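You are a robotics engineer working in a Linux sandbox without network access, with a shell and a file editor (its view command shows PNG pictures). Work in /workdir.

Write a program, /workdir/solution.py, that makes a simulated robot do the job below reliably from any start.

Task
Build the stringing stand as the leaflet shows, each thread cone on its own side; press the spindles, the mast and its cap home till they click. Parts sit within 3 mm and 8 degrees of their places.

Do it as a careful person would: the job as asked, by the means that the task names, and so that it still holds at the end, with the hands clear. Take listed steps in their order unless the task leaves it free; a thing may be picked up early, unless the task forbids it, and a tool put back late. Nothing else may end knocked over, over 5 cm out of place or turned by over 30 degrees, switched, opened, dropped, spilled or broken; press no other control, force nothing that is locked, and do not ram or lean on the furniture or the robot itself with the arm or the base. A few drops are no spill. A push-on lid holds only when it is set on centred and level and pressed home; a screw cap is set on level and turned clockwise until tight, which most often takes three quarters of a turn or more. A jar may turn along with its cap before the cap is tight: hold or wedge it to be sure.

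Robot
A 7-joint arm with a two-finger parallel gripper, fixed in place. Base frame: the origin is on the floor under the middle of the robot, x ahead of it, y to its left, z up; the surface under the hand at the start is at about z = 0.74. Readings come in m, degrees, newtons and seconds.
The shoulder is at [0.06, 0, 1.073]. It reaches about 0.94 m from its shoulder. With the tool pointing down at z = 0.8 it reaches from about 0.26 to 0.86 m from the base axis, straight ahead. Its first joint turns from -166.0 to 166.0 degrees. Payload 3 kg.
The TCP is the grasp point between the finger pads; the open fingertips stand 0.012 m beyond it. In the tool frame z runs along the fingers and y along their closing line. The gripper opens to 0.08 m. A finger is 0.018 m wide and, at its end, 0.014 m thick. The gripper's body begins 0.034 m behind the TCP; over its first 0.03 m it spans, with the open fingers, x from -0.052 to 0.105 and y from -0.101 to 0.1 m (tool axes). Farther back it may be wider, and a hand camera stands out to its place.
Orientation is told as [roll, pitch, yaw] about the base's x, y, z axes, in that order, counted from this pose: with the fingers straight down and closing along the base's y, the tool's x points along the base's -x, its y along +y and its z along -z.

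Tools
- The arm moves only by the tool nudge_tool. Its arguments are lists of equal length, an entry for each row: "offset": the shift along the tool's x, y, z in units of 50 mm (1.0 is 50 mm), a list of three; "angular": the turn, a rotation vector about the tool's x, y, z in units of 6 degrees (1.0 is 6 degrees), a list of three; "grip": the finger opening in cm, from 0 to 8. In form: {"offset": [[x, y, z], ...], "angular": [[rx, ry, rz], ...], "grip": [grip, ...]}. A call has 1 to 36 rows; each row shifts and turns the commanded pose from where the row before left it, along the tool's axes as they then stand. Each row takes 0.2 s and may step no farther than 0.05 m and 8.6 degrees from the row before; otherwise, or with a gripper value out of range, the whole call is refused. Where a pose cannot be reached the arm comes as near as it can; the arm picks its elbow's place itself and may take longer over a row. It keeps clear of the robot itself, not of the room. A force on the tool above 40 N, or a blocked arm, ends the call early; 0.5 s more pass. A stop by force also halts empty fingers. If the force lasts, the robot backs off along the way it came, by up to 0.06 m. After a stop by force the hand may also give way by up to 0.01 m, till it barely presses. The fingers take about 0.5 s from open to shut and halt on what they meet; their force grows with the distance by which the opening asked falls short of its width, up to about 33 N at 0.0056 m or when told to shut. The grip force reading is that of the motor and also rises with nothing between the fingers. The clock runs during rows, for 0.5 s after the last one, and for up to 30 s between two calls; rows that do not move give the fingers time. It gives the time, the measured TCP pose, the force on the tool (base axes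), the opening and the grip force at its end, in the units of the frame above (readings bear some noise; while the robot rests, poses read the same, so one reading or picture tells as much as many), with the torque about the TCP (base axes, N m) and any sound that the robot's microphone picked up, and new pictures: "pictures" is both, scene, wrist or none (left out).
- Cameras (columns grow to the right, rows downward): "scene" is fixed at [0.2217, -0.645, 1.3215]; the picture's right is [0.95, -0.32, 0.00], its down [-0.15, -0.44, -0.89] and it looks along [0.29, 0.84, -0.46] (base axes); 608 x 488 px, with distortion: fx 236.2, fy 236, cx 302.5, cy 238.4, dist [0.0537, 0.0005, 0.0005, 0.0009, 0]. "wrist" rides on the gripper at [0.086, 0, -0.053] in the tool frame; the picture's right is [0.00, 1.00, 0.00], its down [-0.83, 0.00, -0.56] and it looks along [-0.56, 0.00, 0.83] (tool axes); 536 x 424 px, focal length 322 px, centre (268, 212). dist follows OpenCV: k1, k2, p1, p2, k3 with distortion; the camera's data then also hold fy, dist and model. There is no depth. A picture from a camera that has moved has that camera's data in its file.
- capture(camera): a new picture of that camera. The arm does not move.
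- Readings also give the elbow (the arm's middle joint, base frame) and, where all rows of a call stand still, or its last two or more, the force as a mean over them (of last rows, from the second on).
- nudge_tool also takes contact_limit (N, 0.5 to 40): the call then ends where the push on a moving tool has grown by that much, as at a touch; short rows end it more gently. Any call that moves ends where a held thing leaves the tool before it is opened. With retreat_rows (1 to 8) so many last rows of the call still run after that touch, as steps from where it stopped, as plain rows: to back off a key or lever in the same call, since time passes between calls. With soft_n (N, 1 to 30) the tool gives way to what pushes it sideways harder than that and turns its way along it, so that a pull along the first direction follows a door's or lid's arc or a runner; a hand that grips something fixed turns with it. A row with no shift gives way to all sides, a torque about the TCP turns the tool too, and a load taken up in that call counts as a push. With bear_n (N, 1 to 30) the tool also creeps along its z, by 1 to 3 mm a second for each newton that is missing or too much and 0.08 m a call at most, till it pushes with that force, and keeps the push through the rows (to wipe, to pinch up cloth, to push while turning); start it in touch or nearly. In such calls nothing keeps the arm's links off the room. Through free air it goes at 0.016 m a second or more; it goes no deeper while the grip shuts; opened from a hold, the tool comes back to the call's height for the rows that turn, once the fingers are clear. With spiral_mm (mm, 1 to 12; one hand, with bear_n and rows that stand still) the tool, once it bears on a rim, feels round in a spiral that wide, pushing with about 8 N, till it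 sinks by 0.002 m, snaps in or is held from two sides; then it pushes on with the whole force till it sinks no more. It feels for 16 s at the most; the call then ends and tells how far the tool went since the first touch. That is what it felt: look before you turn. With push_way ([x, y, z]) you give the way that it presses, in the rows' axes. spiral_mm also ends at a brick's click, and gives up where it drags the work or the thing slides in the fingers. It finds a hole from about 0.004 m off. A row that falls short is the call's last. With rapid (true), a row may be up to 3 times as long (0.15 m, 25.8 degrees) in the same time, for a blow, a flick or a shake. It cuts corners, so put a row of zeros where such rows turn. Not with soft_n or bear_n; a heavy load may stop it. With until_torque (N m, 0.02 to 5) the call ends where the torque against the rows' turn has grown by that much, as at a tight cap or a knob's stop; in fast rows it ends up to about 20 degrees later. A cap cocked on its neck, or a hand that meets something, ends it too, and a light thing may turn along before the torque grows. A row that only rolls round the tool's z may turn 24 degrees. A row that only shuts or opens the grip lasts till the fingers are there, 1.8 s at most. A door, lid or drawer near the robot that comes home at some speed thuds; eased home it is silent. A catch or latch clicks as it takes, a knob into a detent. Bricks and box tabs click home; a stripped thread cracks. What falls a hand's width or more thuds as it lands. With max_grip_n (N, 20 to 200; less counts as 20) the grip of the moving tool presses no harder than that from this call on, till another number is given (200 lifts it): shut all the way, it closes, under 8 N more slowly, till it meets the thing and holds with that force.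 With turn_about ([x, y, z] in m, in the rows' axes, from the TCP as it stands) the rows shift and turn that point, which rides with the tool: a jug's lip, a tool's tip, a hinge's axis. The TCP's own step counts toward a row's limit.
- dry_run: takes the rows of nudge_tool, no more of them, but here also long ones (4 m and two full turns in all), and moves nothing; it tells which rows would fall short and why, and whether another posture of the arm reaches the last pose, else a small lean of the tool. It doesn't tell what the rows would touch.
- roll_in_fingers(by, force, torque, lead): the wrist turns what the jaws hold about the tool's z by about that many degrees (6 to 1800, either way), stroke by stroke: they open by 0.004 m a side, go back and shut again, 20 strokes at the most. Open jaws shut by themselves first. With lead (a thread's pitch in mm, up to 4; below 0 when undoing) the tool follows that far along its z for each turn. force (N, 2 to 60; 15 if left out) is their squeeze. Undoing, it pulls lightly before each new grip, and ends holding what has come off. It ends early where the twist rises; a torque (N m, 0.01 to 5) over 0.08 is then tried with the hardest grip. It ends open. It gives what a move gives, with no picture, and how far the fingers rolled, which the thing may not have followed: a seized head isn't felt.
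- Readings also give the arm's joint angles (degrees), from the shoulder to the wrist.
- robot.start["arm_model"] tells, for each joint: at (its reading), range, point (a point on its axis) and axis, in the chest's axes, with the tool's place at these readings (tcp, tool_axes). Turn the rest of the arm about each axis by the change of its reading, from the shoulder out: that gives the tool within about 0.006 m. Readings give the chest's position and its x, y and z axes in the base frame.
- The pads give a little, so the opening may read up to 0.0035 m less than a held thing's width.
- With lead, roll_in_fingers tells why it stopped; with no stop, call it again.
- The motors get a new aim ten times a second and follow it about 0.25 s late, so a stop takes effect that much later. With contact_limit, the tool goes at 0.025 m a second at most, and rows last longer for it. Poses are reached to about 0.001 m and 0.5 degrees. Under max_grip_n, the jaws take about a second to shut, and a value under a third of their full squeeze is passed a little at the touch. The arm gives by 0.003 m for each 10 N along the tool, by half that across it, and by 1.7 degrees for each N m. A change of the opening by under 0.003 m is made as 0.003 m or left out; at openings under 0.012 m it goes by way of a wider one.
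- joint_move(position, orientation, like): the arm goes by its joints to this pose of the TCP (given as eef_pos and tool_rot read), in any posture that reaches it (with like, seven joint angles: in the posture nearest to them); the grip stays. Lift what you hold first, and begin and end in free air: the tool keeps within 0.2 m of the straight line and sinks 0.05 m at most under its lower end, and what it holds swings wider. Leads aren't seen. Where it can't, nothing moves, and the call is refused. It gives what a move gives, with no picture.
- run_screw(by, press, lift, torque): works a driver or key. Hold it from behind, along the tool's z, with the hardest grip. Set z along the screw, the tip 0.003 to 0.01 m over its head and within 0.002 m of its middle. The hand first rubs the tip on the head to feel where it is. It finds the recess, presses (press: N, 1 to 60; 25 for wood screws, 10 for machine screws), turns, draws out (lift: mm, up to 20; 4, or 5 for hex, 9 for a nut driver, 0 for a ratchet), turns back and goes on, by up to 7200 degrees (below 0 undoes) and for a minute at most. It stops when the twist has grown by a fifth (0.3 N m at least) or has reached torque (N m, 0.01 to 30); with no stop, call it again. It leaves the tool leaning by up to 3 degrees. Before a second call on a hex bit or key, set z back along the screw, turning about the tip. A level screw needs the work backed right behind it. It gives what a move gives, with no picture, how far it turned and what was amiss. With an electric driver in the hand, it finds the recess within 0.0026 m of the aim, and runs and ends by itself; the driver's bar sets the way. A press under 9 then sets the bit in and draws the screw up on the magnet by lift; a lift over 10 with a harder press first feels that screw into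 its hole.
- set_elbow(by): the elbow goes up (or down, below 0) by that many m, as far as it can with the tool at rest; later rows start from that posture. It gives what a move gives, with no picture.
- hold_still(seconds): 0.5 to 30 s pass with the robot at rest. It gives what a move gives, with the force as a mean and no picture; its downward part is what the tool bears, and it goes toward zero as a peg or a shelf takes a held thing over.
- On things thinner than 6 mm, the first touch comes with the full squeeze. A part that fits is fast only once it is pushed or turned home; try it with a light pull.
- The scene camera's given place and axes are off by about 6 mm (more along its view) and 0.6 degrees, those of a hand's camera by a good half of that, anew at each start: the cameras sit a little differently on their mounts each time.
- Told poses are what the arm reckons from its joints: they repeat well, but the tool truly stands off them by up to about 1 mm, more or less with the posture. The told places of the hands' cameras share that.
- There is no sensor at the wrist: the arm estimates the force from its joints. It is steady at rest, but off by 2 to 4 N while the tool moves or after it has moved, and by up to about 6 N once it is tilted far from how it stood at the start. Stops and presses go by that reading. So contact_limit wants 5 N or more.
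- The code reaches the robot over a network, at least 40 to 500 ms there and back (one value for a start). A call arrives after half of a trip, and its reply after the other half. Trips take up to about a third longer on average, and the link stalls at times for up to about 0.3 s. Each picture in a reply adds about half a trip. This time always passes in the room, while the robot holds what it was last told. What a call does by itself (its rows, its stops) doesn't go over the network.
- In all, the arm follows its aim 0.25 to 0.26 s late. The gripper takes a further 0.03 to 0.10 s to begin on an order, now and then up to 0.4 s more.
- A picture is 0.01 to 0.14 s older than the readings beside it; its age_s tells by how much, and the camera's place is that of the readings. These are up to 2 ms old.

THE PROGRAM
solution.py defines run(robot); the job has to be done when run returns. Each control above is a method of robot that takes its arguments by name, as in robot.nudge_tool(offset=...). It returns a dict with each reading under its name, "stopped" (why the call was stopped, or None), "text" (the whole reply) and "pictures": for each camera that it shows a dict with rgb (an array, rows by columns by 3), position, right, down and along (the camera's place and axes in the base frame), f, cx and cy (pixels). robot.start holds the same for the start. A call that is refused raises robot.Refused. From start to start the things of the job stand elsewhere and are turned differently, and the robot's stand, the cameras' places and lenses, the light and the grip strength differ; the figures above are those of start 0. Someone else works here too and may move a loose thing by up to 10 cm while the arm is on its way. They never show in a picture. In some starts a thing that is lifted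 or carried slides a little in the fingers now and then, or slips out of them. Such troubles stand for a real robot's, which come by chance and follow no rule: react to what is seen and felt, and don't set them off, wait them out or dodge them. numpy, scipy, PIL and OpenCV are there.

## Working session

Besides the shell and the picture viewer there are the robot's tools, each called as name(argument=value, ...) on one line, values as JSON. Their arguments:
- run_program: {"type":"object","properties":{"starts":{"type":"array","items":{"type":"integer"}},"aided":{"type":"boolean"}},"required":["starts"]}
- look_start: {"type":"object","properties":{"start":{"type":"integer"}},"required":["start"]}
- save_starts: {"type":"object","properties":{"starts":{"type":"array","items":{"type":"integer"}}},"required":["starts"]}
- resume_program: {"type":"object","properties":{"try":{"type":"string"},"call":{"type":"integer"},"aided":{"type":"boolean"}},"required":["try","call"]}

Start 0 reads:
time_s: 0.0
eef_pos: [0.3595, 0.4293, 1.0534]
tool_rot: [0.0, 0.0, 0.0]
ft_force: [0.0, 0.0, 0.0]
wrist_torque: [0.0, 0.0, 0.0]
gripper_width: 0.08
finger_force: 0.0
joint angles: [54.9, -3.1, 0.2, 124.9, 0.0, 58.2, 55.1]
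elbow: [0.0968, 0.054, 1.3928]
chest position: [0.0001, -0.0001, 1.0729]
chest axes: [[1.0, 0.0, 0.0], [0.0, 1.0, 0.0], [0.0, 0.0, 1.0]]
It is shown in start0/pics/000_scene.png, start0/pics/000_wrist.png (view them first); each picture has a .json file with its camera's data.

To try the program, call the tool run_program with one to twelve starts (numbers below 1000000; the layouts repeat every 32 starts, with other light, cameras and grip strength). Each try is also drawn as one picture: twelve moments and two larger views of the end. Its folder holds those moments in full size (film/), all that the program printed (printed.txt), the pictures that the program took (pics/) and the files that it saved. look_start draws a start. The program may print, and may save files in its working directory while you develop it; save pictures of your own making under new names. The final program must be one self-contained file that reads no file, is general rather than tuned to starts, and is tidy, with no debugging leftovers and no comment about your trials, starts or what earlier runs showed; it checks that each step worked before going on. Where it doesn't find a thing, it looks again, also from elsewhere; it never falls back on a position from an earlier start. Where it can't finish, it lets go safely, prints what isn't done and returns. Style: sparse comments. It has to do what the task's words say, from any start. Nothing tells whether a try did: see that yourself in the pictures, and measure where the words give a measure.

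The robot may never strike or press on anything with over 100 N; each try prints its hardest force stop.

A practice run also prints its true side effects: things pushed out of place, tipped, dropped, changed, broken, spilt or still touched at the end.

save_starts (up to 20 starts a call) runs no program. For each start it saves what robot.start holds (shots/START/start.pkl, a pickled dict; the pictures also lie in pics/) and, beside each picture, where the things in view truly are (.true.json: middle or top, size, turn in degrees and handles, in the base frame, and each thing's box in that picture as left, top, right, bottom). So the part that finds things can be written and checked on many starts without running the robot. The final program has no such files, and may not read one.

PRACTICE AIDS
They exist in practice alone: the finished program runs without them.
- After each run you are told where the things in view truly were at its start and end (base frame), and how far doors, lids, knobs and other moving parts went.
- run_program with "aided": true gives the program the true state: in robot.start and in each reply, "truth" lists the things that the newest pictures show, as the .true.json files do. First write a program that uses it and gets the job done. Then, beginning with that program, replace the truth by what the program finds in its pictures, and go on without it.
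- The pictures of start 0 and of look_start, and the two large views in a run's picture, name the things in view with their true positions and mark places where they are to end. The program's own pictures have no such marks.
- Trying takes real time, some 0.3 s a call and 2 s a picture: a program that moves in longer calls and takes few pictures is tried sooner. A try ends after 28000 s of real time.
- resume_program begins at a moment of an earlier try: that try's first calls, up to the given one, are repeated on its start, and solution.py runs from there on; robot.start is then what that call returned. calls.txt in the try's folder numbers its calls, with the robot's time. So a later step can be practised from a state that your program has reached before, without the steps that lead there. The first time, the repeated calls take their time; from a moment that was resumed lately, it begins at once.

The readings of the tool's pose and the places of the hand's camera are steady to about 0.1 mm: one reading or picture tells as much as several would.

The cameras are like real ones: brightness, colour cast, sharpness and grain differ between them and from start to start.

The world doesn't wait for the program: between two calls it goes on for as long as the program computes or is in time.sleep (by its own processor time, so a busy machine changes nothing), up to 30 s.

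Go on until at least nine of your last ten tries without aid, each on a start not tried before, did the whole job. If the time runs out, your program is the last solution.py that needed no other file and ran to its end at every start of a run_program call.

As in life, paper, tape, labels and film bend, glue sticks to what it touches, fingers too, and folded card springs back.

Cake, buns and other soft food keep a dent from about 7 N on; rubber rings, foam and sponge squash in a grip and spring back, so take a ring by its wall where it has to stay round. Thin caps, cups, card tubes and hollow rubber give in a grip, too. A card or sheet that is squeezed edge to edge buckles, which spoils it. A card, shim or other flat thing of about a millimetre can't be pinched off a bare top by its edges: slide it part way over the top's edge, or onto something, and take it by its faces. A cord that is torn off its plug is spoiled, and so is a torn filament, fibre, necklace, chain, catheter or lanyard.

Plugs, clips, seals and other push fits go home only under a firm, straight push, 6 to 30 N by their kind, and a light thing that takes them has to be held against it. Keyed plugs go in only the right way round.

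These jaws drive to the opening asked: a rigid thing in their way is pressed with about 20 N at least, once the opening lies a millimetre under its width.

```bash
cd /workdir; ls -laR . | head -50; cat start0/pics/*.json
```

```text
.:
total 16
drwxr-xr-x  4 agent agent 4096 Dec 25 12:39 .
drwxr-xr-x 22 root  root  4096 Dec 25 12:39 ..
drwxr-xr-x  2 agent agent 4096 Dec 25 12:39 pics
drwxr-xr-x  3 agent agent 4096 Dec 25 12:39 start0

./pics:
total 8
drwxr-xr-x 2 agent agent 4096 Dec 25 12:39 .
drwxr-xr-x 4 agent agent 4096 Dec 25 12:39 ..

./start0:
total 12
drwxr-xr-x 3 agent agent 4096 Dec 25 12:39 .
drwxr-xr-x 4 agent agent 4096 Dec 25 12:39 ..
drwxr-xr-x 2 agent agent 4096 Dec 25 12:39 pics

./start0/pics:
total 732
drwxr-xr-x 2 agent agent   4096 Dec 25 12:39 .
drwxr-xr-x 3 agent agent   4096 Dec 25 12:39 ..
-rw-r--r-- 1 agent agent    275 Jan  1  1970 000_scene.json
-rw-r--r-- 1 agent agent 437215 Jan  1  1970 000_scene.png
-rw-r--r-- 1 agent agent    192 Jan  1  1970 000_wrist.json
-rw-r--r-- 1 agent agent 294848 Jan  1  1970 000_wrist.png
{"position": [0.2217, -0.645, 1.3215], "right": [0.9466, -0.3223, 0.0], "down": [-0.1496, -0.4393, -0.8858], "along": [0.2855, 0.8385, -0.4641], "f": 236.2, "cx": 302.5, "cy": 238.4, "fy": 236.0, "dist": [0.0537, 0.0005, 0.0005, 0.0009, 0], "model": "radial", "age_s": 0.037}{"position": [0.2729, 0.4295, 1.1061], "right": [0.0002, 1.0, -0.0002], "down": [0.8273, 0.0, 0.5619], "along": [0.5619, -0.0003, -0.8273], "f": 322.5, "cx": 268.0, "cy": 212.0, "age_s": 0.04}
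```

View /workdir/start0/pics/000_scene.png

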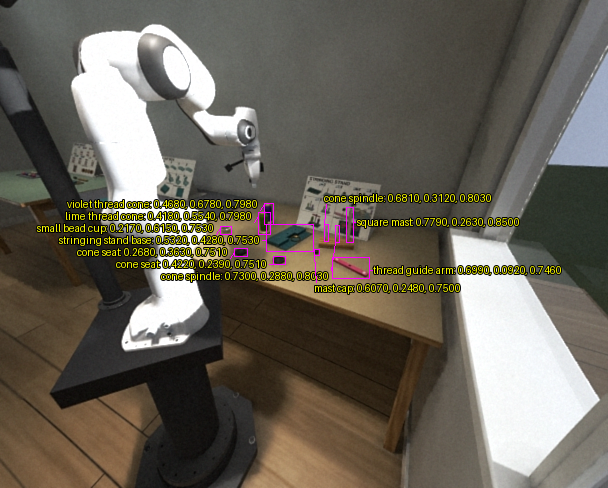

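View /workdir/start0/pics/000_wrist.png

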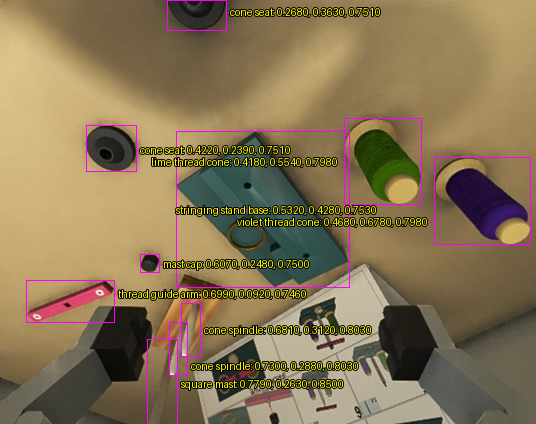

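save_starts(starts=[0,1,2,3,4,5,6,7,8,9,10,11,12,13,14,15,16,17,18,19])

```text
shots/0: start.pkl, pics/000_scene.true.json, pics/000_wrist.true.json
shots/1: start.pkl, pics/000_scene.true.json, pics/000_wrist.true.json
shots/2: start.pkl, pics/000_scene.true.json, pics/000_wrist.true.json
shots/3: start.pkl, pics/000_scene.true.json, pics/000_wrist.true.json
shots/4: start.pkl, pics/000_scene.true.json, pics/000_wrist.true.json
shots/5: start.pkl, pics/000_scene.true.json, pics/000_wrist.true.json
shots/6: start.pkl, pics/000_scene.true.json, pics/000_wrist.true.json
shots/7: start.pkl, pics/000_scene.true.json, pics/000_wrist.true.json
shots/8: start.pkl, pics/000_scene.true.json, pics/000_wrist.true.json
shots/9: start.pkl, pics/000_scene.true.json, pics/000_wrist.true.json
shots/10: start.pkl, pics/000_scene.true.json, pics/000_wrist.true.json
shots/11: start.pkl, pics/000_scene.true.json, pics/000_wrist.true.json
shots/12: start.pkl, pics/000_scene.true.json, pics/000_wrist.true.json
shots/13: start.pkl, pics/000_scene.true.json, pics/000_wrist.true.json
shots/14: start.pkl, pics/000_scene.true.json, pics/000_wrist.true.json
shots/15: start.pkl, pics/000_scene.true.json, pics/000_wrist.true.json
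shots/16: start.pkl, pics/000_scene.true.json, pics/000_wrist.true.json
shots/17: start.pkl, pics/000_scene.true.json, pics/000_wrist.true.json
shots/18: start.pkl, pics/000_scene.true.json, pics/000_wrist.true.json
shots/19: start.pkl, pics/000_scene.true.json, pics/000_wrist.true.json
```

look_start(start=1)

```text
time_s: 0.0
eef_pos: [0.4205, 0.1855, 1.0129]
tool_rot: [0.0, 0.0, 0.0]
ft_force: [0.0, 0.0, 0.0]
wrist_torque: [0.0, 0.0, 0.0]
gripper_width: 0.0801
finger_force: 0.1
joint angles: [26.8, -20.4, 0.4, 149.4, 0.2, 51.0, 27.1]
elbow: [0.0309, -0.0141, 1.3981]
chest position: [-0.0, 0.0001, 1.0729]
chest axes: [[1.0, 0.0, 0.0], [0.0, 1.0, 0.0], [0.0, 0.0, 1.0]]
pictures: runs/002_start1/pics/000_scene.png, runs/002_start1/pics/000_wrist.png
```

```bash
cd /workdir; ls -R shots/0; cat shots/0/pics/000_scene.true.json; echo; cat shots/0/pics/000_wrist.true.json; python3 -c "
import pickle
d=pickle.load(open('shots/0/start.pkl','rb'))
for k,v in d.items():
    if k=='pictures':
        for c,p in v.items(): print(c,{a:(b if a!='rgb' else b.shape) for a,b in p.items()})
    else: print(k,repr(v))
"; nproc; free -g; python3 -c "import cv2,scipy,numpy,sys;print(cv2.__version__,scipy.__version__,numpy.__version__,sys.version)"; pip list 2>/dev/null
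```

```text
shots/0:
pics
start.pkl

shots/0/pics:
000_scene.json
000_scene.png
000_scene.true.json
000_wrist.json
000_wrist.png
000_wrist.true.json
{"time_s": 0.0, "things": [{"name": "stringing stand base", "centre": [0.532, 0.428, 0.753], "size": [0.23, 0.13, 0.026], "yaw": 35.0, "tilt": 0, "foot_top_z": [0.74, 0.766], "box": [266, 224, 313, 251]}, {"name": "cone seat", "centre": [0.422, 0.239, 0.751], "size": [0.056, 0.056, 0.022], "yaw": -130.0, "tilt": 0, "foot_top_z": [0.74, 0.762], "box": [273, 256, 285, 264]}, {"name": "lime thread cone", "centre": [0.418, 0.554, 0.798], "size": [0.062, 0.062, 0.117], "yaw": 134.0, "tilt": 0, "foot_top_z": [0.74, 0.857], "box": [258, 212, 270, 234]}, {"name": "cone seat", "centre": [0.268, 0.363, 0.751], "size": [0.056, 0.056, 0.022], "yaw": 162.0, "tilt": 0, "foot_top_z": [0.74, 0.762], "box": [234, 248, 247, 256]}, {"name": "violet thread cone", "centre": [0.468, 0.678, 0.798], "size": [0.062, 0.062, 0.117], "yaw": 0.0, "tilt": 0, "foot_top_z": [0.74, 0.857], "box": [264, 203, 273, 224]}, {"name": "thread guide arm", "centre": [0.699, 0.092, 0.746], "size": [0.17, 0.022, 0.012], "yaw": -65.0, "tilt": 0, "foot_top_z": [0.74, 0.752], "box": [332, 257, 369, 278]}, {"name": "small bead cup", "centre": [0.217, 0.615, 0.753], "size": [0.052, 0.051, 0.027], "yaw": 33.0, "tilt": 0, "foot_top_z": [0.74, 0.767], "box": [220, 226, 231, 234]}, {"name": "cone spindle", "centre": [0.681, 0.312, 0.803], "size": [0.013, 0.013, 0.101], "yaw": -27.0, "tilt": 0, "foot_top_z": [0.753, 0.854], "box": [324, 224, 328, 241]}, {"name": "cone spindle", "centre": [0.73, 0.288, 0.803], "size": [0.013, 0.013, 0.101], "yaw": -27.0, "tilt": 0, "foot_top_z": [0.753, 0.854], "box": [335, 225, 339, 242]}, {"name": "square mast", "centre": [0.779, 0.263, 0.85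], "size": [0.015, 0.015, 0.199], "yaw": -27.0, "tilt": 0, "foot_top_z": [0.751, 0.95], "box": [346, 207, 353, 242]}, {"name": "mast cap", "centre": [0.607, 0.248, 0.75], "size": [0.024, 0.024, 0.019], "yaw": -69.0, "tilt": 0, "foot_top_z": [0.74, 0.759], "box": [314, 249, 319, 255]}]}
{"time_s": 0.0, "things": [{"name": "stringing stand base", "centre": [0.532, 0.428, 0.753], "size": [0.23, 0.13, 0.026], "yaw": 35.0, "tilt": 0, "foot_top_z": [0.74, 0.766], "box": [176, 131, 349, 287]}, {"name": "cone seat", "centre": [0.422, 0.239, 0.751], "size": [0.056, 0.056, 0.022], "yaw": -130.0, "tilt": 0, "foot_top_z": [0.74, 0.762], "box": [86, 125, 136, 171]}, {"name": "lime thread cone", "centre": [0.418, 0.554, 0.798], "size": [0.062, 0.062, 0.117], "yaw": 134.0, "tilt": 0, "foot_top_z": [0.74, 0.857], "box": [344, 118, 421, 204]}, {"name": "cone seat", "centre": [0.268, 0.363, 0.751], "size": [0.056, 0.056, 0.022], "yaw": 162.0, "tilt": 0, "foot_top_z": [0.74, 0.762], "box": [167, 0, 226, 30]}, {"name": "violet thread cone", "centre": [0.468, 0.678, 0.798], "size": [0.062, 0.062, 0.117], "yaw": 0.0, "tilt": 0, "foot_top_z": [0.74, 0.857], "box": [434, 157, 530, 244]}, {"name": "thread guide arm", "centre": [0.699, 0.092, 0.746], "size": [0.17, 0.022, 0.012], "yaw": -65.0, "tilt": 0, "foot_top_z": [0.74, 0.752], "box": [26, 280, 114, 322]}, {"name": "small bead cup", "centre": [0.217, 0.615, 0.753], "size": [0.052, 0.051, 0.027], "yaw": 33.0, "tilt": 0, "foot_top_z": [0.74, 0.767]}, {"name": "cone spindle", "centre": [0.681, 0.312, 0.803], "size": [0.013, 0.013, 0.101], "yaw": -27.0, "tilt": 0, "foot_top_z": [0.753, 0.854], "box": [181, 303, 200, 356]}, {"name": "cone spindle", "centre": [0.73, 0.288, 0.803], "size": [0.013, 0.013, 0.101], "yaw": -27.0, "tilt": 0, "foot_top_z":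 [0.753, 0.854], "box": [169, 322, 187, 375]}, {"name": "square mast", "centre": [0.779, 0.263, 0.85], "size": [0.015, 0.015, 0.199], "yaw": -27.0, "tilt": 0, "foot_top_z": [0.751, 0.95], "box": [147, 339, 177, 424]}, {"name": "mast cap", "centre": [0.607, 0.248, 0.75], "size": [0.024, 0.024, 0.019], "yaw": -69.0, "tilt": 0, "foot_top_z": [0.74, 0.759], "box": [140, 254, 159, 272]}]}stopped None
text 'time_s: 0.0\neef_pos: [0.3595, 0.4293, 1.0534]\ntool_rot: [0.0, 0.0, 0.0]\nft_force: [0.0, 0.0, 0.0]\nwrist_torque: [0.0, 0.0, 0.0]\ngripper_width: 0.08\nfinger_force: 0.0\njoint angles: [54.9, -3.1, 0.2, 124.9, 0.0, 58.2, 55.1]\nelbow: [0.0968, 0.054, 1.3928]\nchest position: [0.0001, -0.0001, 1.0729]\nchest axes: [[1.0, 0.0, 0.0], [0.0, 1.0, 0.0], [0.0, 0.0, 1.0]]'
time_s 0.0
eef_pos [0.3595, 0.4293, 1.0534]
tool_rot [0.0, 0.0, 0.0]
ft_force [0.0, 0.0, 0.0]
wrist_torque [0.0, 0.0, 0.0]
gripper_width 0.08
finger_force 0.0
joint angles [54.9, -3.1, 0.2, 124.9, 0.0, 58.2, 55.1]
elbow [0.0968, 0.054, 1.3928]
chest position [0.0001, -0.0001, 1.0729]
chest axes [[1.0, 0.0, 0.0], [0.0, 1.0, 0.0], [0.0, 0.0, 1.0]]
scene {'position': array([ 0.2217, -0.645 ,  1.3215]), 'right': array([ 0.9466, -0.3223,  0.    ]), 'down': array([-0.1496, -0.4393, -0.8858]), 'along': array([ 0.2855,  0.8385, -0.4641]), 'f': 236.2, 'cx': 302.5, 'cy': 238.4, 'fy': 236.0, 'dist': array([0.0537, 0.0005, 0.0005, 0.0009, 0.    ]), 'model': 'radial', 'age_s': 0.037, 'rgb': (488, 608, 3)}
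wrist {'position': array([0.2729, 0.4295, 1.1061]), 'right': array([ 2.e-04,  1.e+00, -2.e-04]), 'down': array([0.8273, 0.    , 0.5619]), 'along': array([ 5.619e-01, -3.000e-04, -8.273e-01]), 'f': 322.5, 'cx': 268.0, 'cy': 212.0, 'age_s': 0.04, 'rgb': (424, 536, 3)}
arm_model {'at': [54.87, -3.06, 0.22, 124.87, 0.0, 58.21, 55.07], 'range': [[-164.0, 164.0], [-99.0, 99.0], [-164.0, 164.0], [6.0, 174.0], [-164.0, 164.0], [-33.0, 179.0], [-209.0, 119.0]], 'point': [[0.06, 0.0, 0.0], [0.06, 0.0, 0.0], [0.0503, -0.0138, 0.3155], [0.0974, 0.0537, 0.32], [0.3091, 0.357, 0.1877], [0.3091, 0.357, 0.1877], [0.3595, 0.4291, 0.0806]], 'axis': [[0.0, 0.0, 1.0], [-0.8178, 0.5755, 0.0], [-0.0307, -0.0437, 0.9986], [-0.82, 0.5724, -0.0002], [0.4865, 0.6968, -0.5271], [-0.82, 0.5724, -0.0001], [-0.0001, -0.0003, -1.0]], 'slides': [False, False, False, False, False, False, False], 'tcp': [0.3595, 0.4291, -0.0194], 'tool_axes': [[-1.0, -0.0002, 0.0001], [-0.0002, 1.0, -0.0003], [-0.0001, -0.0003, -1.0]]}
2
               total        used        free      shared  buff/cache   available
Mem:               3           0           3           0           0           3
Swap:              0           0           0
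4.12.0 1.16.1 2.3.5 3.13.15 (main, Aug  5 2026, 12:25:43) [GCC 15.3.0]
```

View /workdir/runs/002_start1/pics/000_scene.png

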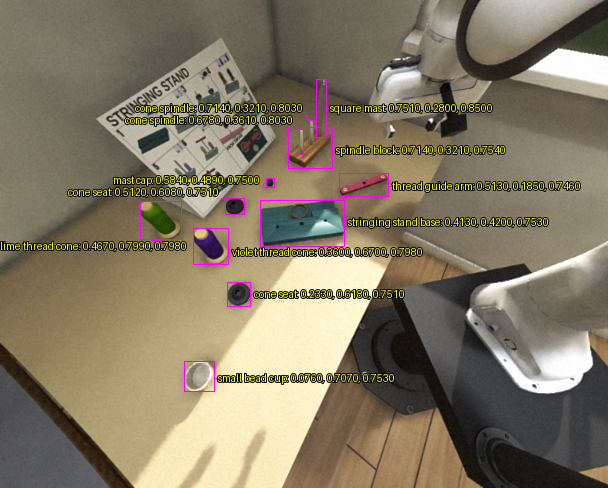

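View /workdir/runs/002_start1/pics/000_wrist.png

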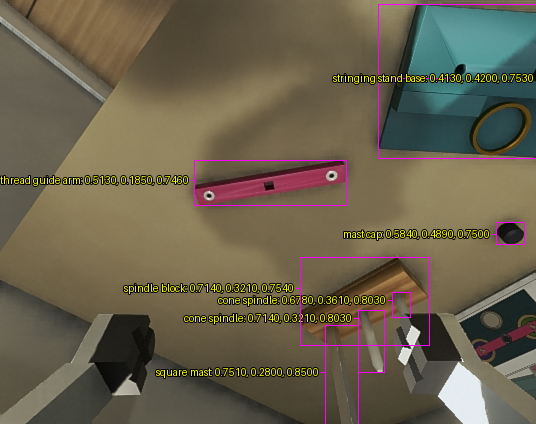

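save_starts(starts=[20,21,22,23,24,25,26,27,28,29,30,31])

```text
shots/20: start.pkl, pics/000_scene.true.json, pics/000_wrist.true.json
shots/21: start.pkl, pics/000_scene.true.json, pics/000_wrist.true.json
shots/22: start.pkl, pics/000_scene.true.json, pics/000_wrist.true.json
shots/23: start.pkl, pics/000_scene.true.json, pics/000_wrist.true.json
shots/24: start.pkl, pics/000_scene.true.json, pics/000_wrist.true.json
shots/25: start.pkl, pics/000_scene.true.json, pics/000_wrist.true.json
shots/26: start.pkl, pics/000_scene.true.json, pics/000_wrist.true.json
shots/27: start.pkl, pics/000_scene.true.json, pics/000_wrist.true.json
shots/28: start.pkl, pics/000_scene.true.json, pics/000_wrist.true.json
shots/29: start.pkl, pics/000_scene.true.json, pics/000_wrist.true.json
shots/30: start.pkl, pics/000_scene.true.json, pics/000_wrist.true.json
shots/31: start.pkl, pics/000_scene.true.json, pics/000_wrist.true.json
```

```bash
cd /workdir; mkdir -p dev tmp; cat > dev/mont.py <<'E'
import pickle,cv2,numpy as np,sys
for g in range(0,32,8):
  for cam in ('scene','wrist'):
    ims=[]
    for s in range(g,g+8):
        try: d=pickle.load(open(f'shots/{s}/start.pkl','rb'))
        except: continue
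        im=d['pictures'][cam]['rgb'][:,:,::-1].copy()
        im=cv2.resize(im,(500,400))
        cv2.putText(im,str(s),(5,25),0,0.9,(0,0,255),2)
        ims.append(im)
    while len(ims)<8: ims.append(np.zeros((400,500,3),np.uint8))
    cv2.imwrite(f'tmp/m_{cam}_{g}.png',np.vstack([np.hstack(ims[:4]),np.hstack(ims[4:])]))
E
python3 dev/mont.py; ls tmp
```

```text
m_scene_0.png
m_scene_16.png
m_scene_24.png
m_scene_8.png
m_wrist_0.png
m_wrist_16.png
m_wrist_24.png
m_wrist_8.png
```

View /workdir/tmp/m_scene_0.png

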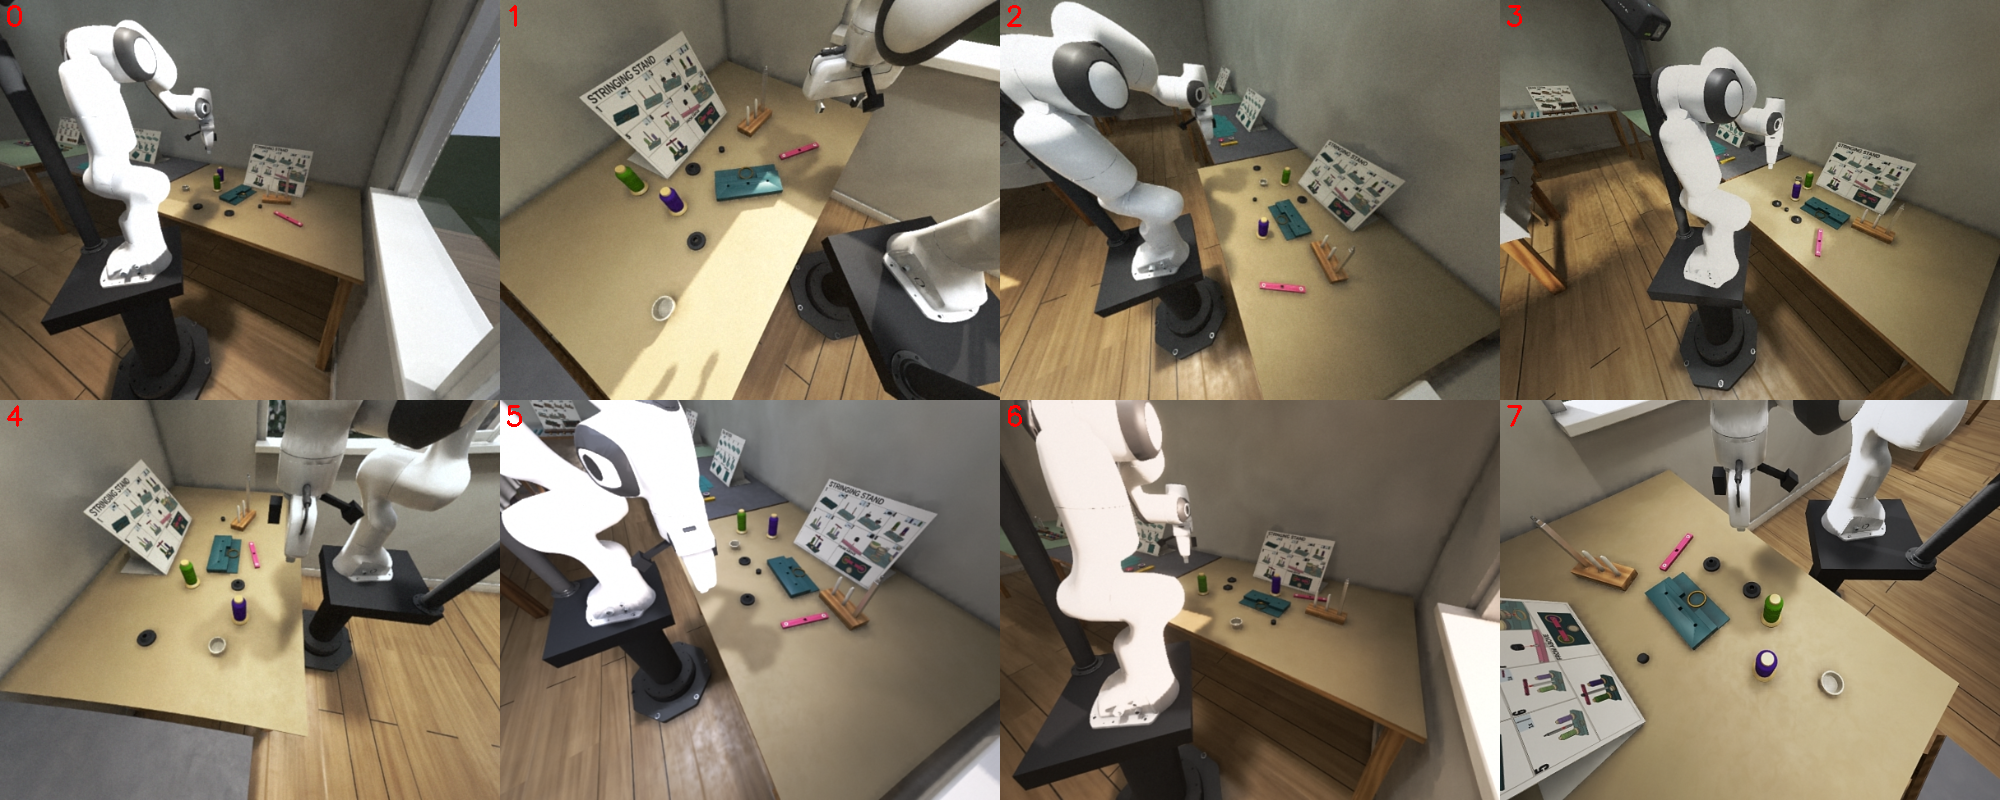

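View /workdir/tmp/m_wrist_0.png

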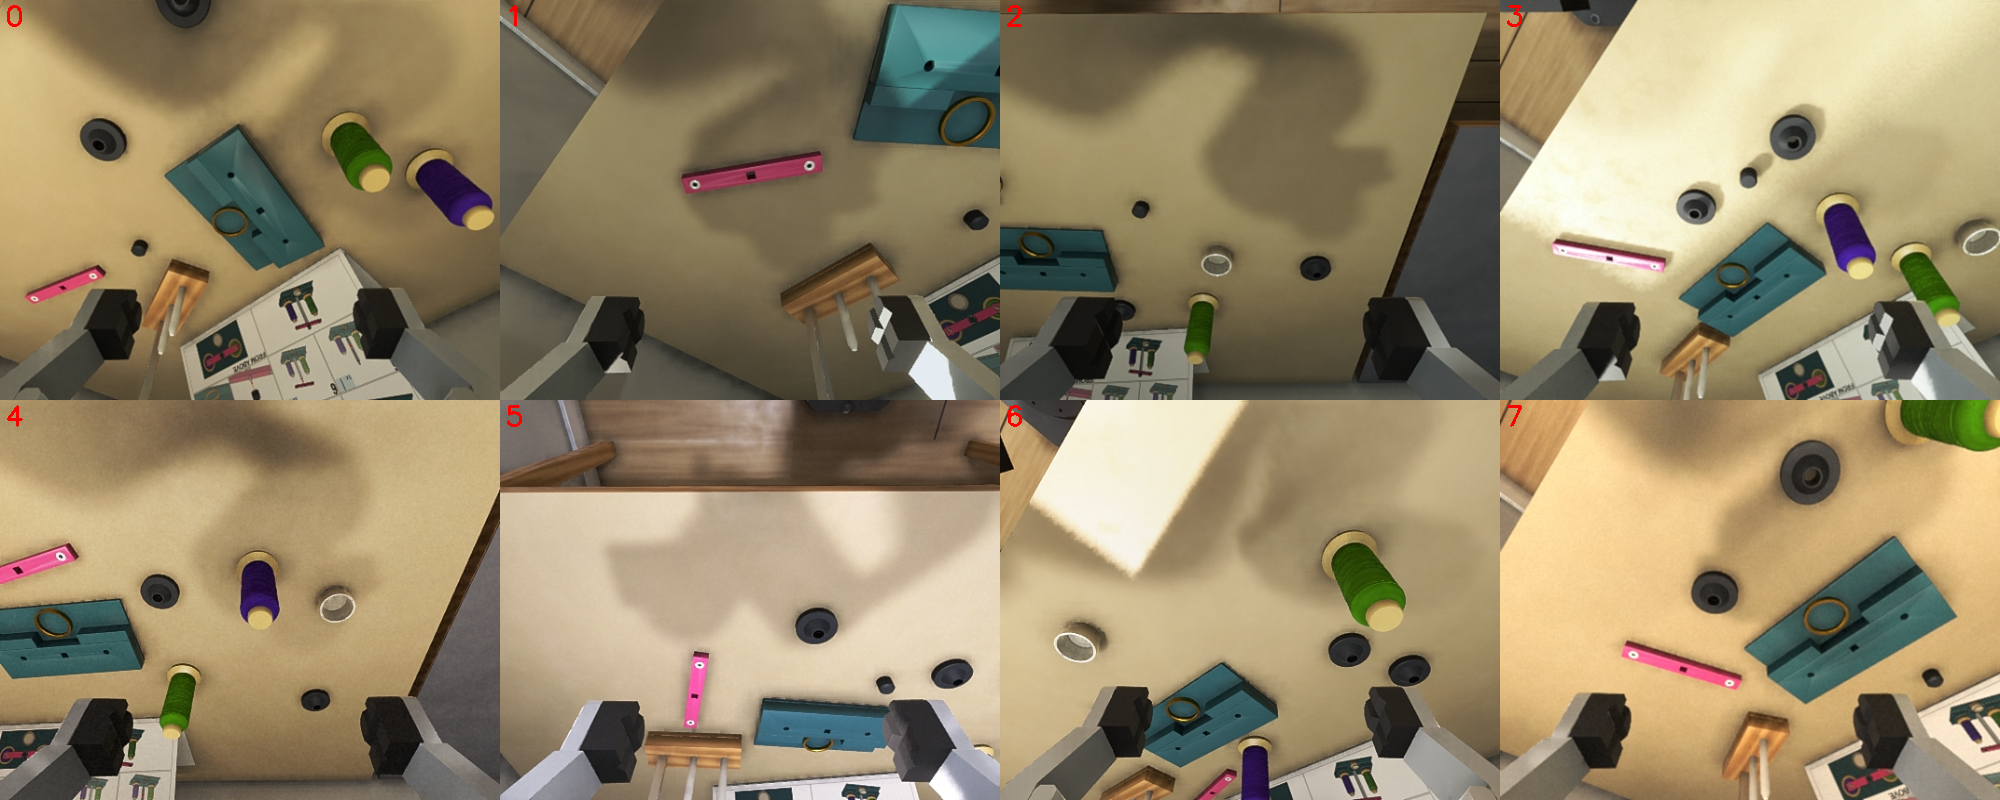

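```bash
cd /workdir; cat > dev/truths.py <<'E'
import json,pickle,numpy as np
def truth(s):
    out=[]
    for c in ('scene','wrist'):
        for t in json.load(open(f'/workdir/shots/{s}/pics/000_{c}.true.json'))['things']:
            if not any(o['name']==t['name'] and o['centre']==t['centre'] for o in out): out.append(t)
    return out
if __name__=='__main__':
  names={}
  for s in range(32):
    T=truth(s)
    d=pickle.load(open(f'shots/{s}/start.pkl','rb'))
    print(s,'eef',d['eef_pos'],'cam',d['pictures']['scene']['position'].round(2), 'wf',d['pictures']['wrist']['f'],d['pictures']['wrist']['rgb'].shape, d['pictures']['wrist'].get('dist'))
    print('   ',' | '.join(f"{t['name'].replace('stringing stand ','').replace('thread ','').replace('cone s','s')} {t['centre'][0]:.2f},{t['centre'][1]:.2f} r{np.hypot(t['centre'][0]-.06,t['centre'][1]):.2f}"+(f" y{t['yaw']:.0f}" if any(k in t['name'] for k in('base','guide','square')) else '') for t in sorted(T,key=lambda t:t['name'])))
    for t in T: names.setdefault(t['name'],set()).add((tuple(t['size']),tuple(t['foot_top_z'])))
  for k,v in names.items(): print(k,v)
E
python3 dev/truths.py
```

```text
0 eef [0.3595, 0.4293, 1.0534] cam [ 0.22 -0.64  1.32] wf 322.5 (424, 536, 3) None
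    seat 0.42,0.24 r0.43 | seat 0.27,0.36 r0.42 | spindle 0.68,0.31 r0.69 | spindle 0.73,0.29 r0.73 | lime cone 0.42,0.55 r0.66 | mast cap 0.61,0.25 r0.60 | small bead cup 0.22,0.61 r0.63 | square mast 0.78,0.26 r0.77 y-27 | base 0.53,0.43 r0.64 y35 | guide arm 0.70,0.09 r0.65 y-65 | violet cone 0.47,0.68 r0.79
1 eef [0.4205, 0.1855, 1.0129] cam [0.05 0.5  1.32] wf 322.5 (424, 536, 3) None
    seat 0.51,0.61 r0.76 | seat 0.23,0.62 r0.64 | spindle 0.68,0.36 r0.72 | spindle 0.71,0.32 r0.73 | lime cone 0.47,0.80 r0.90 | mast cap 0.58,0.49 r0.72 | small bead cup 0.08,0.71 r0.71 | spindle block 0.71,0.32 r0.73 | square mast 0.75,0.28 r0.75 y-48 | base 0.41,0.42 r0.55 y87 | guide arm 0.51,0.18 r0.49 y-79 | violet cone 0.36,0.67 r0.73
2 eef [0.3301, 0.3553, 1.083] cam [ 0.22 -0.5   1.48] wf 322.5 (424, 536, 3) None
    seat 0.66,0.48 r0.77 | seat 0.78,0.09 r0.73 | spindle 0.68,-0.21 r0.65 | spindle 0.67,-0.27 r0.67 | lime cone 0.76,0.26 r0.75 | mast cap 0.53,0.18 r0.50 | small bead cup 0.63,0.30 r0.64 | square mast 0.66,-0.32 r0.68 y-99 | base 0.63,-0.01 r0.57 y-92 | guide arm 0.44,-0.30 r0.48 y154 | violet cone 0.47,-0.05 r0.41
3 eef [0.2385, 0.404, 1.0435] cam [ 0.22 -0.5   1.48] wf 322.5 (424, 536, 3) None
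    seat 0.29,0.46 r0.51 | seat 0.40,0.33 r0.47 | spindle 0.72,0.32 r0.73 | spindle 0.76,0.28 r0.76 | lime cone 0.50,0.66 r0.79 | mast cap 0.35,0.40 r0.49 | small bead cup 0.45,0.74 r0.84 | square mast 0.81,0.25 r0.79 y-35 | base 0.55,0.40 r0.64 y-42 | guide arm 0.49,0.18 r0.47 y-104 | violet cone 0.41,0.53 r0.63
4 eef [0.3624, 0.3071, 1.0717] cam [0.4  0.65 1.32] wf 322.5 (424, 536, 3) None
    seat 0.52,0.18 r0.49 | seat 0.77,0.44 r0.83 | spindle 0.58,-0.22 r0.57 | spindle 0.56,-0.28 r0.58 | lime cone 0.70,0.19 r0.67 | mast cap 0.68,-0.27 r0.68 | small bead cup 0.53,0.44 r0.65 | square mast 0.55,-0.33 r0.59 y-107 | base 0.60,0.00 r0.55 y-85 | guide arm 0.48,-0.01 r0.42 y107 | violet cone 0.48,0.32 r0.53
5 eef [0.2665, -0.2777, 1.0127] cam [ 0.22 -0.65  1.32] wf 322.5 (424, 536, 3) None
    seat 0.44,-0.19 r0.43 | seat 0.53,0.03 r0.47 | spindle 0.73,-0.33 r0.74 | spindle 0.72,-0.39 r0.77 | lime cone 0.64,0.28 r0.64 | mast cap 0.55,-0.07 r0.50 | small bead cup 0.54,0.15 r0.50 | square mast 0.72,-0.44 r0.79 y-94 | base 0.67,-0.15 r0.63 y83 | guide arm 0.57,-0.37 r0.63 y168 | violet cone 0.76,0.16 r0.72
6 eef [0.1835, 0.4954, 0.9929] cam [ 0.22 -0.5   1.32] wf 322.5 (424, 536, 3) None
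    seat 0.42,0.72 r0.81 | seat 0.38,0.63 r0.71 | spindle 0.74,0.29 r0.74 | spindle 0.78,0.25 r0.76 | lime cone 0.24,0.60 r0.63 | mast cap 0.52,0.24 r0.52 | small bead cup 0.36,0.27 r0.40 | square mast 0.82,0.21 r0.79 y-47 | base 0.53,0.41 r0.62 y-49 | guide arm 0.79,0.41 r0.83 y-31 | violet cone 0.63,0.50 r0.76
7 eef [0.4192, 0.2446, 0.9942] cam [0.4  0.65 1.32] wf 322.5 (424, 536, 3) None
    seat 0.53,0.21 r0.51 | seat 0.39,0.30 r0.45 | spindle 0.80,0.27 r0.78 | spindle 0.85,0.26 r0.83 | lime cone 0.34,0.40 r0.48 | mast cap 0.67,0.52 r0.80 | small bead cup 0.20,0.57 r0.59 | square mast 0.90,0.24 r0.87 y-17 | base 0.58,0.37 r0.64 y-45 | guide arm 0.65,0.16 r0.61 y-114 | violet cone 0.36,0.54 r0.62
8 eef [0.4348, 0.3071, 0.9922] cam [ 0.05 -0.5   1.32] wf 322.5 (424, 536, 3) None
    seat 0.73,0.09 r0.67 | seat 0.70,0.31 r0.71 | spindle 0.73,-0.28 r0.73 | spindle 0.74,-0.33 r0.75 | lime cone 0.63,0.17 r0.60 | mast cap 0.53,-0.05 r0.47 | small bead cup 0.48,0.27 r0.50 | square mast 0.74,-0.39 r0.78 y-86 | base 0.65,-0.09 r0.60 y-102 | guide arm 0.43,-0.11 r0.39 y-54 | violet cone 0.43,0.06 r0.37
9 eef [0.407, 0.1794, 1.004] cam [0.4  0.65 1.48] wf 322.5 (424, 536, 3) None
    seat 0.49,0.14 r0.46 | seat 0.70,0.57 r0.86 | spindle 0.68,-0.06 r0.62 | spindle 0.68,-0.11 r0.63 | lime cone 0.65,0.42 r0.72 | mast cap 0.81,-0.09 r0.76 | small bead cup 0.51,0.52 r0.69 | square mast 0.68,-0.17 r0.64 y-89 | base 0.69,0.20 r0.66 y68 | guide arm 0.52,-0.04 r0.46 y-52 | violet cone 0.50,0.37 r0.58
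10 eef [0.364, -0.1876, 1.0353] cam [ 0.05 -0.65  1.48] wf 322.5 (424, 536, 3) None
    seat 0.27,-0.37 r0.42 | seat 0.60,-0.26 r0.59 | spindle 0.35,-0.61 r0.68 | spindle 0.31,-0.65 r0.70 | lime cone 0.52,-0.15 r0.49 | mast cap 0.43,-0.63 r0.73 | small bead cup 0.72,-0.47 r0.81 | square mast 0.27,-0.69 r0.72 y-136 | base 0.50,-0.45 r0.63 y-126 | guide arm 0.19,-0.59 r0.61 y-124 | violet cone 0.42,-0.26 r0.44
11 eef [0.4869, 0.082, 1.0524] cam [ 0.23 -0.5   1.48] wf 322.5 (424, 536, 3) None
    seat 0.61,0.06 r0.56 | seat 0.46,0.04 r0.40 | spindle 0.51,-0.26 r0.52 | spindle 0.51,-0.32 r0.55 | lime cone 0.60,0.20 r0.57 | mast cap 0.73,-0.05 r0.67 | small bead cup 0.46,0.18 r0.44 | square mast 0.52,-0.37 r0.59 y-86 | base 0.46,-0.13 r0.41 y169 | guide arm 0.63,-0.36 r0.67 y-87 | violet cone 0.55,0.33 r0.59
12 eef [0.078, 0.5482, 1.0174] cam [0.22 0.65 1.32] wf 322.5 (424, 536, 3) None
    seat 0.22,0.48 r0.51 | seat 0.29,0.58 r0.63 | spindle 0.73,0.30 r0.73 | spindle 0.78,0.28 r0.78 | lime cone 0.41,0.46 r0.57 | mast cap 0.33,0.40 r0.49 | small bead cup 0.39,0.61 r0.69 | square mast 0.84,0.27 r0.82 y-13 | base 0.45,0.24 r0.46 y-140 | guide arm 0.67,0.19 r0.64 y165 | violet cone 0.54,0.54 r0.72
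13 eef [0.3939, 0.2944, 0.9986] cam [ 0.4  -0.5   1.32] wf 322.5 (424, 536, 3) None
    seat 0.40,0.01 r0.34 | seat 0.62,0.27 r0.62 | spindle 0.76,-0.19 r0.72 | spindle 0.75,-0.25 r0.74 | lime cone 0.71,0.15 r0.67 | mast cap 0.42,-0.18 r0.40 | small bead cup 0.47,0.34 r0.53 | square mast 0.75,-0.30 r0.75 y-95 | base 0.62,-0.03 r0.56 y-157 | guide arm 0.61,-0.26 r0.61 y-86 | violet cone 0.74,0.36 r0.77
14 eef [0.3492, -0.2286, 1.0385] cam [ 0.05 -0.5   1.32] wf 322.5 (424, 536, 3) None
    seat 0.47,-0.20 r0.45 | seat 0.55,-0.30 r0.58 | spindle 0.31,-0.69 r0.73 | spindle 0.27,-0.71 r0.74 | lime cone 0.63,-0.45 r0.72 | mast cap 0.38,-0.55 r0.64 | small bead cup 0.74,-0.28 r0.74 | square mast 0.22,-0.74 r0.76 y-147 | base 0.28,-0.40 r0.45 y61 | guide arm 0.54,-0.50 r0.69 y119 | violet cone 0.46,-0.58 r0.71
15 eef [0.3887, 0.2904, 1.0853] cam [0.05 0.5  1.32] wf 322.5 (424, 536, 3) None
    seat 0.74,-0.15 r0.69 | seat 0.57,0.32 r0.61 | spindle 0.67,-0.25 r0.66 | spindle 0.67,-0.30 r0.68 | lime cone 0.72,0.37 r0.76 | mast cap 0.75,-0.26 r0.74 | small bead cup 0.43,0.13 r0.40 | square mast 0.67,-0.36 r0.71 y-89 | base 0.61,0.01 r0.55 y-84 | guide arm 0.57,-0.29 r0.59 y-78 | violet cone 0.44,-0.02 r0.38
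16 eef [0.3962, -0.0782, 1.0381] cam [ 0.4  -0.5   1.32] wf 322.5 (424, 536, 3) None
    seat 0.49,0.31 r0.53 | seat 0.71,0.12 r0.66 | spindle 0.71,-0.29 r0.72 | spindle 0.73,-0.34 r0.75 | lime cone 0.74,0.22 r0.71 | mast cap 0.70,0.01 r0.64 | small bead cup 0.73,0.34 r0.75 | square mast 0.75,-0.39 r0.80 y-69 | base 0.54,-0.10 r0.49 y-44 | guide arm 0.51,-0.37 r0.58 y160 | violet cone 0.61,0.19 r0.58
17 eef [0.5092, 0.1755, 1.0367] cam [ 0.4  -0.5   1.48] wf 322.5 (424, 536, 3) None
    seat 0.57,0.30 r0.60 | seat 0.74,0.08 r0.69 | spindle 0.67,-0.28 r0.67 | spindle 0.65,-0.33 r0.68 | lime cone 0.48,-0.01 r0.42 | mast cap 0.74,-0.20 r0.71 | small bead cup 0.66,0.40 r0.72 | square mast 0.63,-0.38 r0.69 y-112 | base 0.62,-0.10 r0.57 y-90 | guide arm 0.44,-0.39 r0.54 y-80 | violet cone 0.77,-0.13 r0.72
18 eef [0.3209, 0.4468, 1.077] cam [0.4  0.65 1.32] wf 322.5 (424, 536, 3) None
    seat 0.53,0.64 r0.79 | seat 0.35,0.79 r0.84 | spindle 0.78,0.35 r0.80 | spindle 0.80,0.30 r0.80 | lime cone 0.35,0.61 r0.67 | mast cap 0.39,0.37 r0.49 | small bead cup 0.21,0.63 r0.65 | square mast 0.83,0.25 r0.81 y-62 | base 0.53,0.35 r0.58 y-129 | guide arm 0.70,0.18 r0.67 y-76 | violet cone 0.46,0.55 r0.68
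19 eef [0.4022, -0.0306, 1.016] cam [0.22 0.5  1.32] wf 322.5 (424, 536, 3) None
    seat 0.30,0.69 r0.73 | seat 0.48,0.54 r0.68 | spindle 0.70,0.26 r0.69 | spindle 0.73,0.22 r0.71 | lime cone 0.43,0.38 r0.53 | mast cap 0.80,0.30 r0.80 | small bead cup 0.53,0.45 r0.65 | square mast 0.77,0.18 r0.73 y-46 | base 0.53,0.29 r0.56 y46 | guide arm 0.67,0.03 r0.61 y94 | violet cone 0.66,0.47 r0.76
20 eef [0.3204, 0.407, 1.0098] cam [ 0.22 -0.49  1.32] wf 322.5 (424, 536, 3) None
    seat 0.54,0.58 r0.75 | seat 0.39,0.81 r0.88 | spindle 0.67,0.41 r0.73 | spindle 0.71,0.38 r0.75 | lime cone 0.41,0.65 r0.74 | mast cap 0.80,0.19 r0.76 | small bead cup 0.26,0.50 r0.54 | square mast 0.76,0.34 r0.78 y-35 | base 0.40,0.33 r0.47 y-35 | guide arm 0.68,0.26 r0.67 y-58 | violet cone 0.63,0.50 r0.76
21 eef [0.3461, -0.3794, 0.9951] cam [0.4  0.65 1.32] wf 322.5 (424, 536, 3) None
    seat 0.54,-0.37 r0.60 | seat 0.65,-0.20 r0.62 | spindle 0.29,-0.64 r0.68 | spindle 0.24,-0.66 r0.69 | lime cone 0.31,-0.15 r0.29 | mast cap 0.22,-0.35 r0.39 | small bead cup 0.56,-0.13 r0.52 | spindle block 0.24,-0.66 r0.69 | square mast 0.19,-0.68 r0.70 y-158 | base 0.35,-0.43 r0.52 y-140 | leaflet 0.60,-0.61 r0.82 | guide arm 0.12,-0.56 r0.56 y48 | violet cone 0.48,-0.48 r0.64
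22 eef [0.5454, -0.0053, 1.0123] cam [0.05 0.65 1.32] wf 322.5 (424, 536, 3) None
    seat 0.59,0.16 r0.55 | seat 0.41,0.15 r0.38 | spindle 0.66,-0.10 r0.61 | spindle 0.67,-0.15 r0.63 | lime cone 0.62,0.04 r0.56 | mast cap 0.62,-0.35 r0.66 | small bead cup 0.69,0.26 r0.68 | spindle block 0.67,-0.15 r0.63 | square mast 0.69,-0.21 r0.66 y-76 | base 0.44,-0.06 r0.38 y-82 | leaflet 0.93,-0.09 r0.87 | guide arm 0.56,-0.19 r0.53 y-91 | violet cone 0.79,0.22 r0.76
23 eef [0.3201, -0.2031, 1.0843] cam [ 0.4  -0.5   1.48] wf 322.5 (424, 536, 3) None
    seat 0.49,0.16 r0.46 | seat 0.45,0.01 r0.39 | spindle 0.64,-0.28 r0.64 | spindle 0.66,-0.33 r0.68 | lime cone 0.58,0.14 r0.53 | mast cap 0.83,-0.34 r0.85 | small bead cup 0.63,0.33 r0.66 | square mast 0.68,-0.38 r0.72 y-71 | base 0.66,-0.05 r0.60 y-100 | guide arm 0.44,-0.17 r0.42 y-166 | violet cone 0.49,0.31 r0.53
24 eef [0.4296, 0.2716, 1.0063] cam [ 0.22 -0.5   1.48] wf 322.5 (424, 536, 3) None
    seat 0.36,-0.21 r0.37 | seat 0.54,0.08 r0.48 | spindle 0.65,-0.37 r0.70 | spindle 0.65,-0.42 r0.72 | lime cone 0.79,0.12 r0.74 | mast cap 0.61,-0.30 r0.62 | small bead cup 0.65,0.17 r0.61 | square mast 0.65,-0.48 r0.76 y-92 | base 0.60,-0.13 r0.56 y-94 | guide arm 0.74,-0.30 r0.74 y97 | violet cone 0.36,-0.07 r0.31
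25 eef [0.0094, 0.5355, 0.9899] cam [0.4  0.65 1.32] wf 322.5 (424, 536, 3) None
    seat 0.19,0.63 r0.64 | seat 0.16,0.77 r0.78 | spindle 0.71,0.44 r0.79 | spindle 0.75,0.40 r0.79 | lime cone 0.26,0.53 r0.57 | mast cap 0.74,0.27 r0.73 | small bead cup 0.52,0.59 r0.74 | square mast 0.78,0.35 r0.81 y-50 | base 0.48,0.45 r0.61 y-46 | guide arm 0.40,0.27 r0.44 y176 | violet cone 0.29,0.72 r0.75
26 eef [0.4493, 0.0528, 1.0677] cam [0.05 0.65 1.48] wf 322.5 (424, 536, 3) None
    seat 0.51,0.59 r0.75 | seat 0.36,0.37 r0.48 | spindle 0.67,0.40 r0.73 | spindle 0.72,0.38 r0.76 | lime cone 0.32,0.73 r0.77 | mast cap 0.60,0.56 r0.78 | small bead cup 0.12,0.70 r0.70 | square mast 0.77,0.35 r0.79 y-24 | base 0.47,0.46 r0.62 y-44 | guide arm 0.60,0.25 r0.59 y133 | violet cone 0.26,0.57 r0.60
27 eef [0.4181, 0.0929, 1.0374] cam [ 0.05 -0.65  1.32] wf 322.5 (424, 536, 3) None
    seat 0.66,0.08 r0.60 | seat 0.69,-0.01 r0.63 | spindle 0.61,-0.30 r0.63 | spindle 0.60,-0.36 r0.65 | lime cone 0.37,0.21 r0.37 | mast cap 0.65,-0.48 r0.76 | small bead cup 0.68,0.23 r0.66 | square mast 0.58,-0.41 r0.66 y-106 | base 0.57,-0.10 r0.52 y-90 | guide arm 0.39,-0.20 r0.39 y57 | violet cone 0.52,0.12 r0.48
28 eef [0.3862, 0.1528, 1.006] cam [0.05 0.5  1.48] wf 322.5 (424, 536, 3) None
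    seat 0.55,0.70 r0.86 | seat 0.38,0.66 r0.74 | spindle 0.64,0.33 r0.67 | spindle 0.69,0.29 r0.69 | lime cone 0.28,0.49 r0.54 | mast cap 0.71,0.46 r0.80 | small bead cup 0.19,0.61 r0.62 | spindle block 0.69,0.29 r0.69 | square mast 0.73,0.26 r0.71 y-40 | base 0.44,0.23 r0.45 y104 | guide arm 0.77,0.11 r0.72 y-129 | violet cone 0.50,0.48 r0.65
29 eef [0.4355, 0.214, 1.0794] cam [ 0.22 -0.65  1.48] wf 322.5 (424, 536, 3) None
    seat 0.59,0.08 r0.54 | seat 0.47,0.01 r0.41 | spindle 0.69,-0.34 r0.72 | spindle 0.70,-0.40 r0.75 | lime cone 0.45,0.11 r0.41 | mast cap 0.57,-0.04 r0.51 | small bead cup 0.62,0.21 r0.60 | square mast 0.70,-0.45 r0.79 y-84 | base 0.42,-0.23 r0.43 y-3 | guide arm 0.60,-0.42 r0.69 y-102 | violet cone 0.70,-0.11 r0.65
30 eef [0.3879, 0.138, 1.0384] cam [0.05 0.65 1.48] wf 322.5 (424, 536, 3) None
    seat 0.35,0.52 r0.60 | seat 0.22,0.80 r0.81 | spindle 0.64,0.42 r0.72 | spindle 0.67,0.38 r0.72 | lime cone 0.59,0.50 r0.73 | mast cap 0.80,0.42 r0.85 | small bead cup 0.47,0.61 r0.73 | square mast 0.70,0.33 r0.72 y-58 | base 0.26,0.41 r0.46 y-50 | guide arm 0.54,0.32 r0.58 y127 | violet cone 0.33,0.74 r0.79
31 eef [0.0768, 0.4793, 1.0023] cam [ 0.4  -0.49  1.32] wf 322.5 (424, 536, 3) None
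    seat 0.39,0.44 r0.55 | seat 0.32,0.62 r0.67 | spindle 0.75,0.28 r0.74 | spindle 0.80,0.27 r0.79 | lime cone 0.50,0.76 r0.88 | mast cap 0.72,0.17 r0.68 | small bead cup 0.40,0.69 r0.77 | square mast 0.85,0.26 r0.84 y-11 | base 0.65,0.46 r0.75 y110 | guide arm 0.54,0.24 r0.54 y-29 | violet cone 0.47,0.56 r0.69
stringing stand base {((0.23, 0.13, 0.026), (0.74, 0.766))}
cone seat {((0.056, 0.056, 0.022), (0.74, 0.762))}
lime thread cone {((0.062, 0.062, 0.117), (0.74, 0.857))}
violet thread cone {((0.062, 0.062, 0.117), (0.74, 0.857))}
thread guide arm {((0.17, 0.022, 0.012), (0.74, 0.752))}
small bead cup {((0.052, 0.051, 0.027), (0.74, 0.767))}
cone spindle {((0.013, 0.013, 0.101), (0.753, 0.854))}
square mast {((0.015, 0.015, 0.199), (0.751, 0.95))}
mast cap {((0.024, 0.024, 0.019), (0.74, 0.759))}
spindle block {((0.17, 0.07, 0.028), (0.74, 0.768))}
stringing stand leaflet {((0.42, 0.193, 0.265), (0.74, 1.005))}
```

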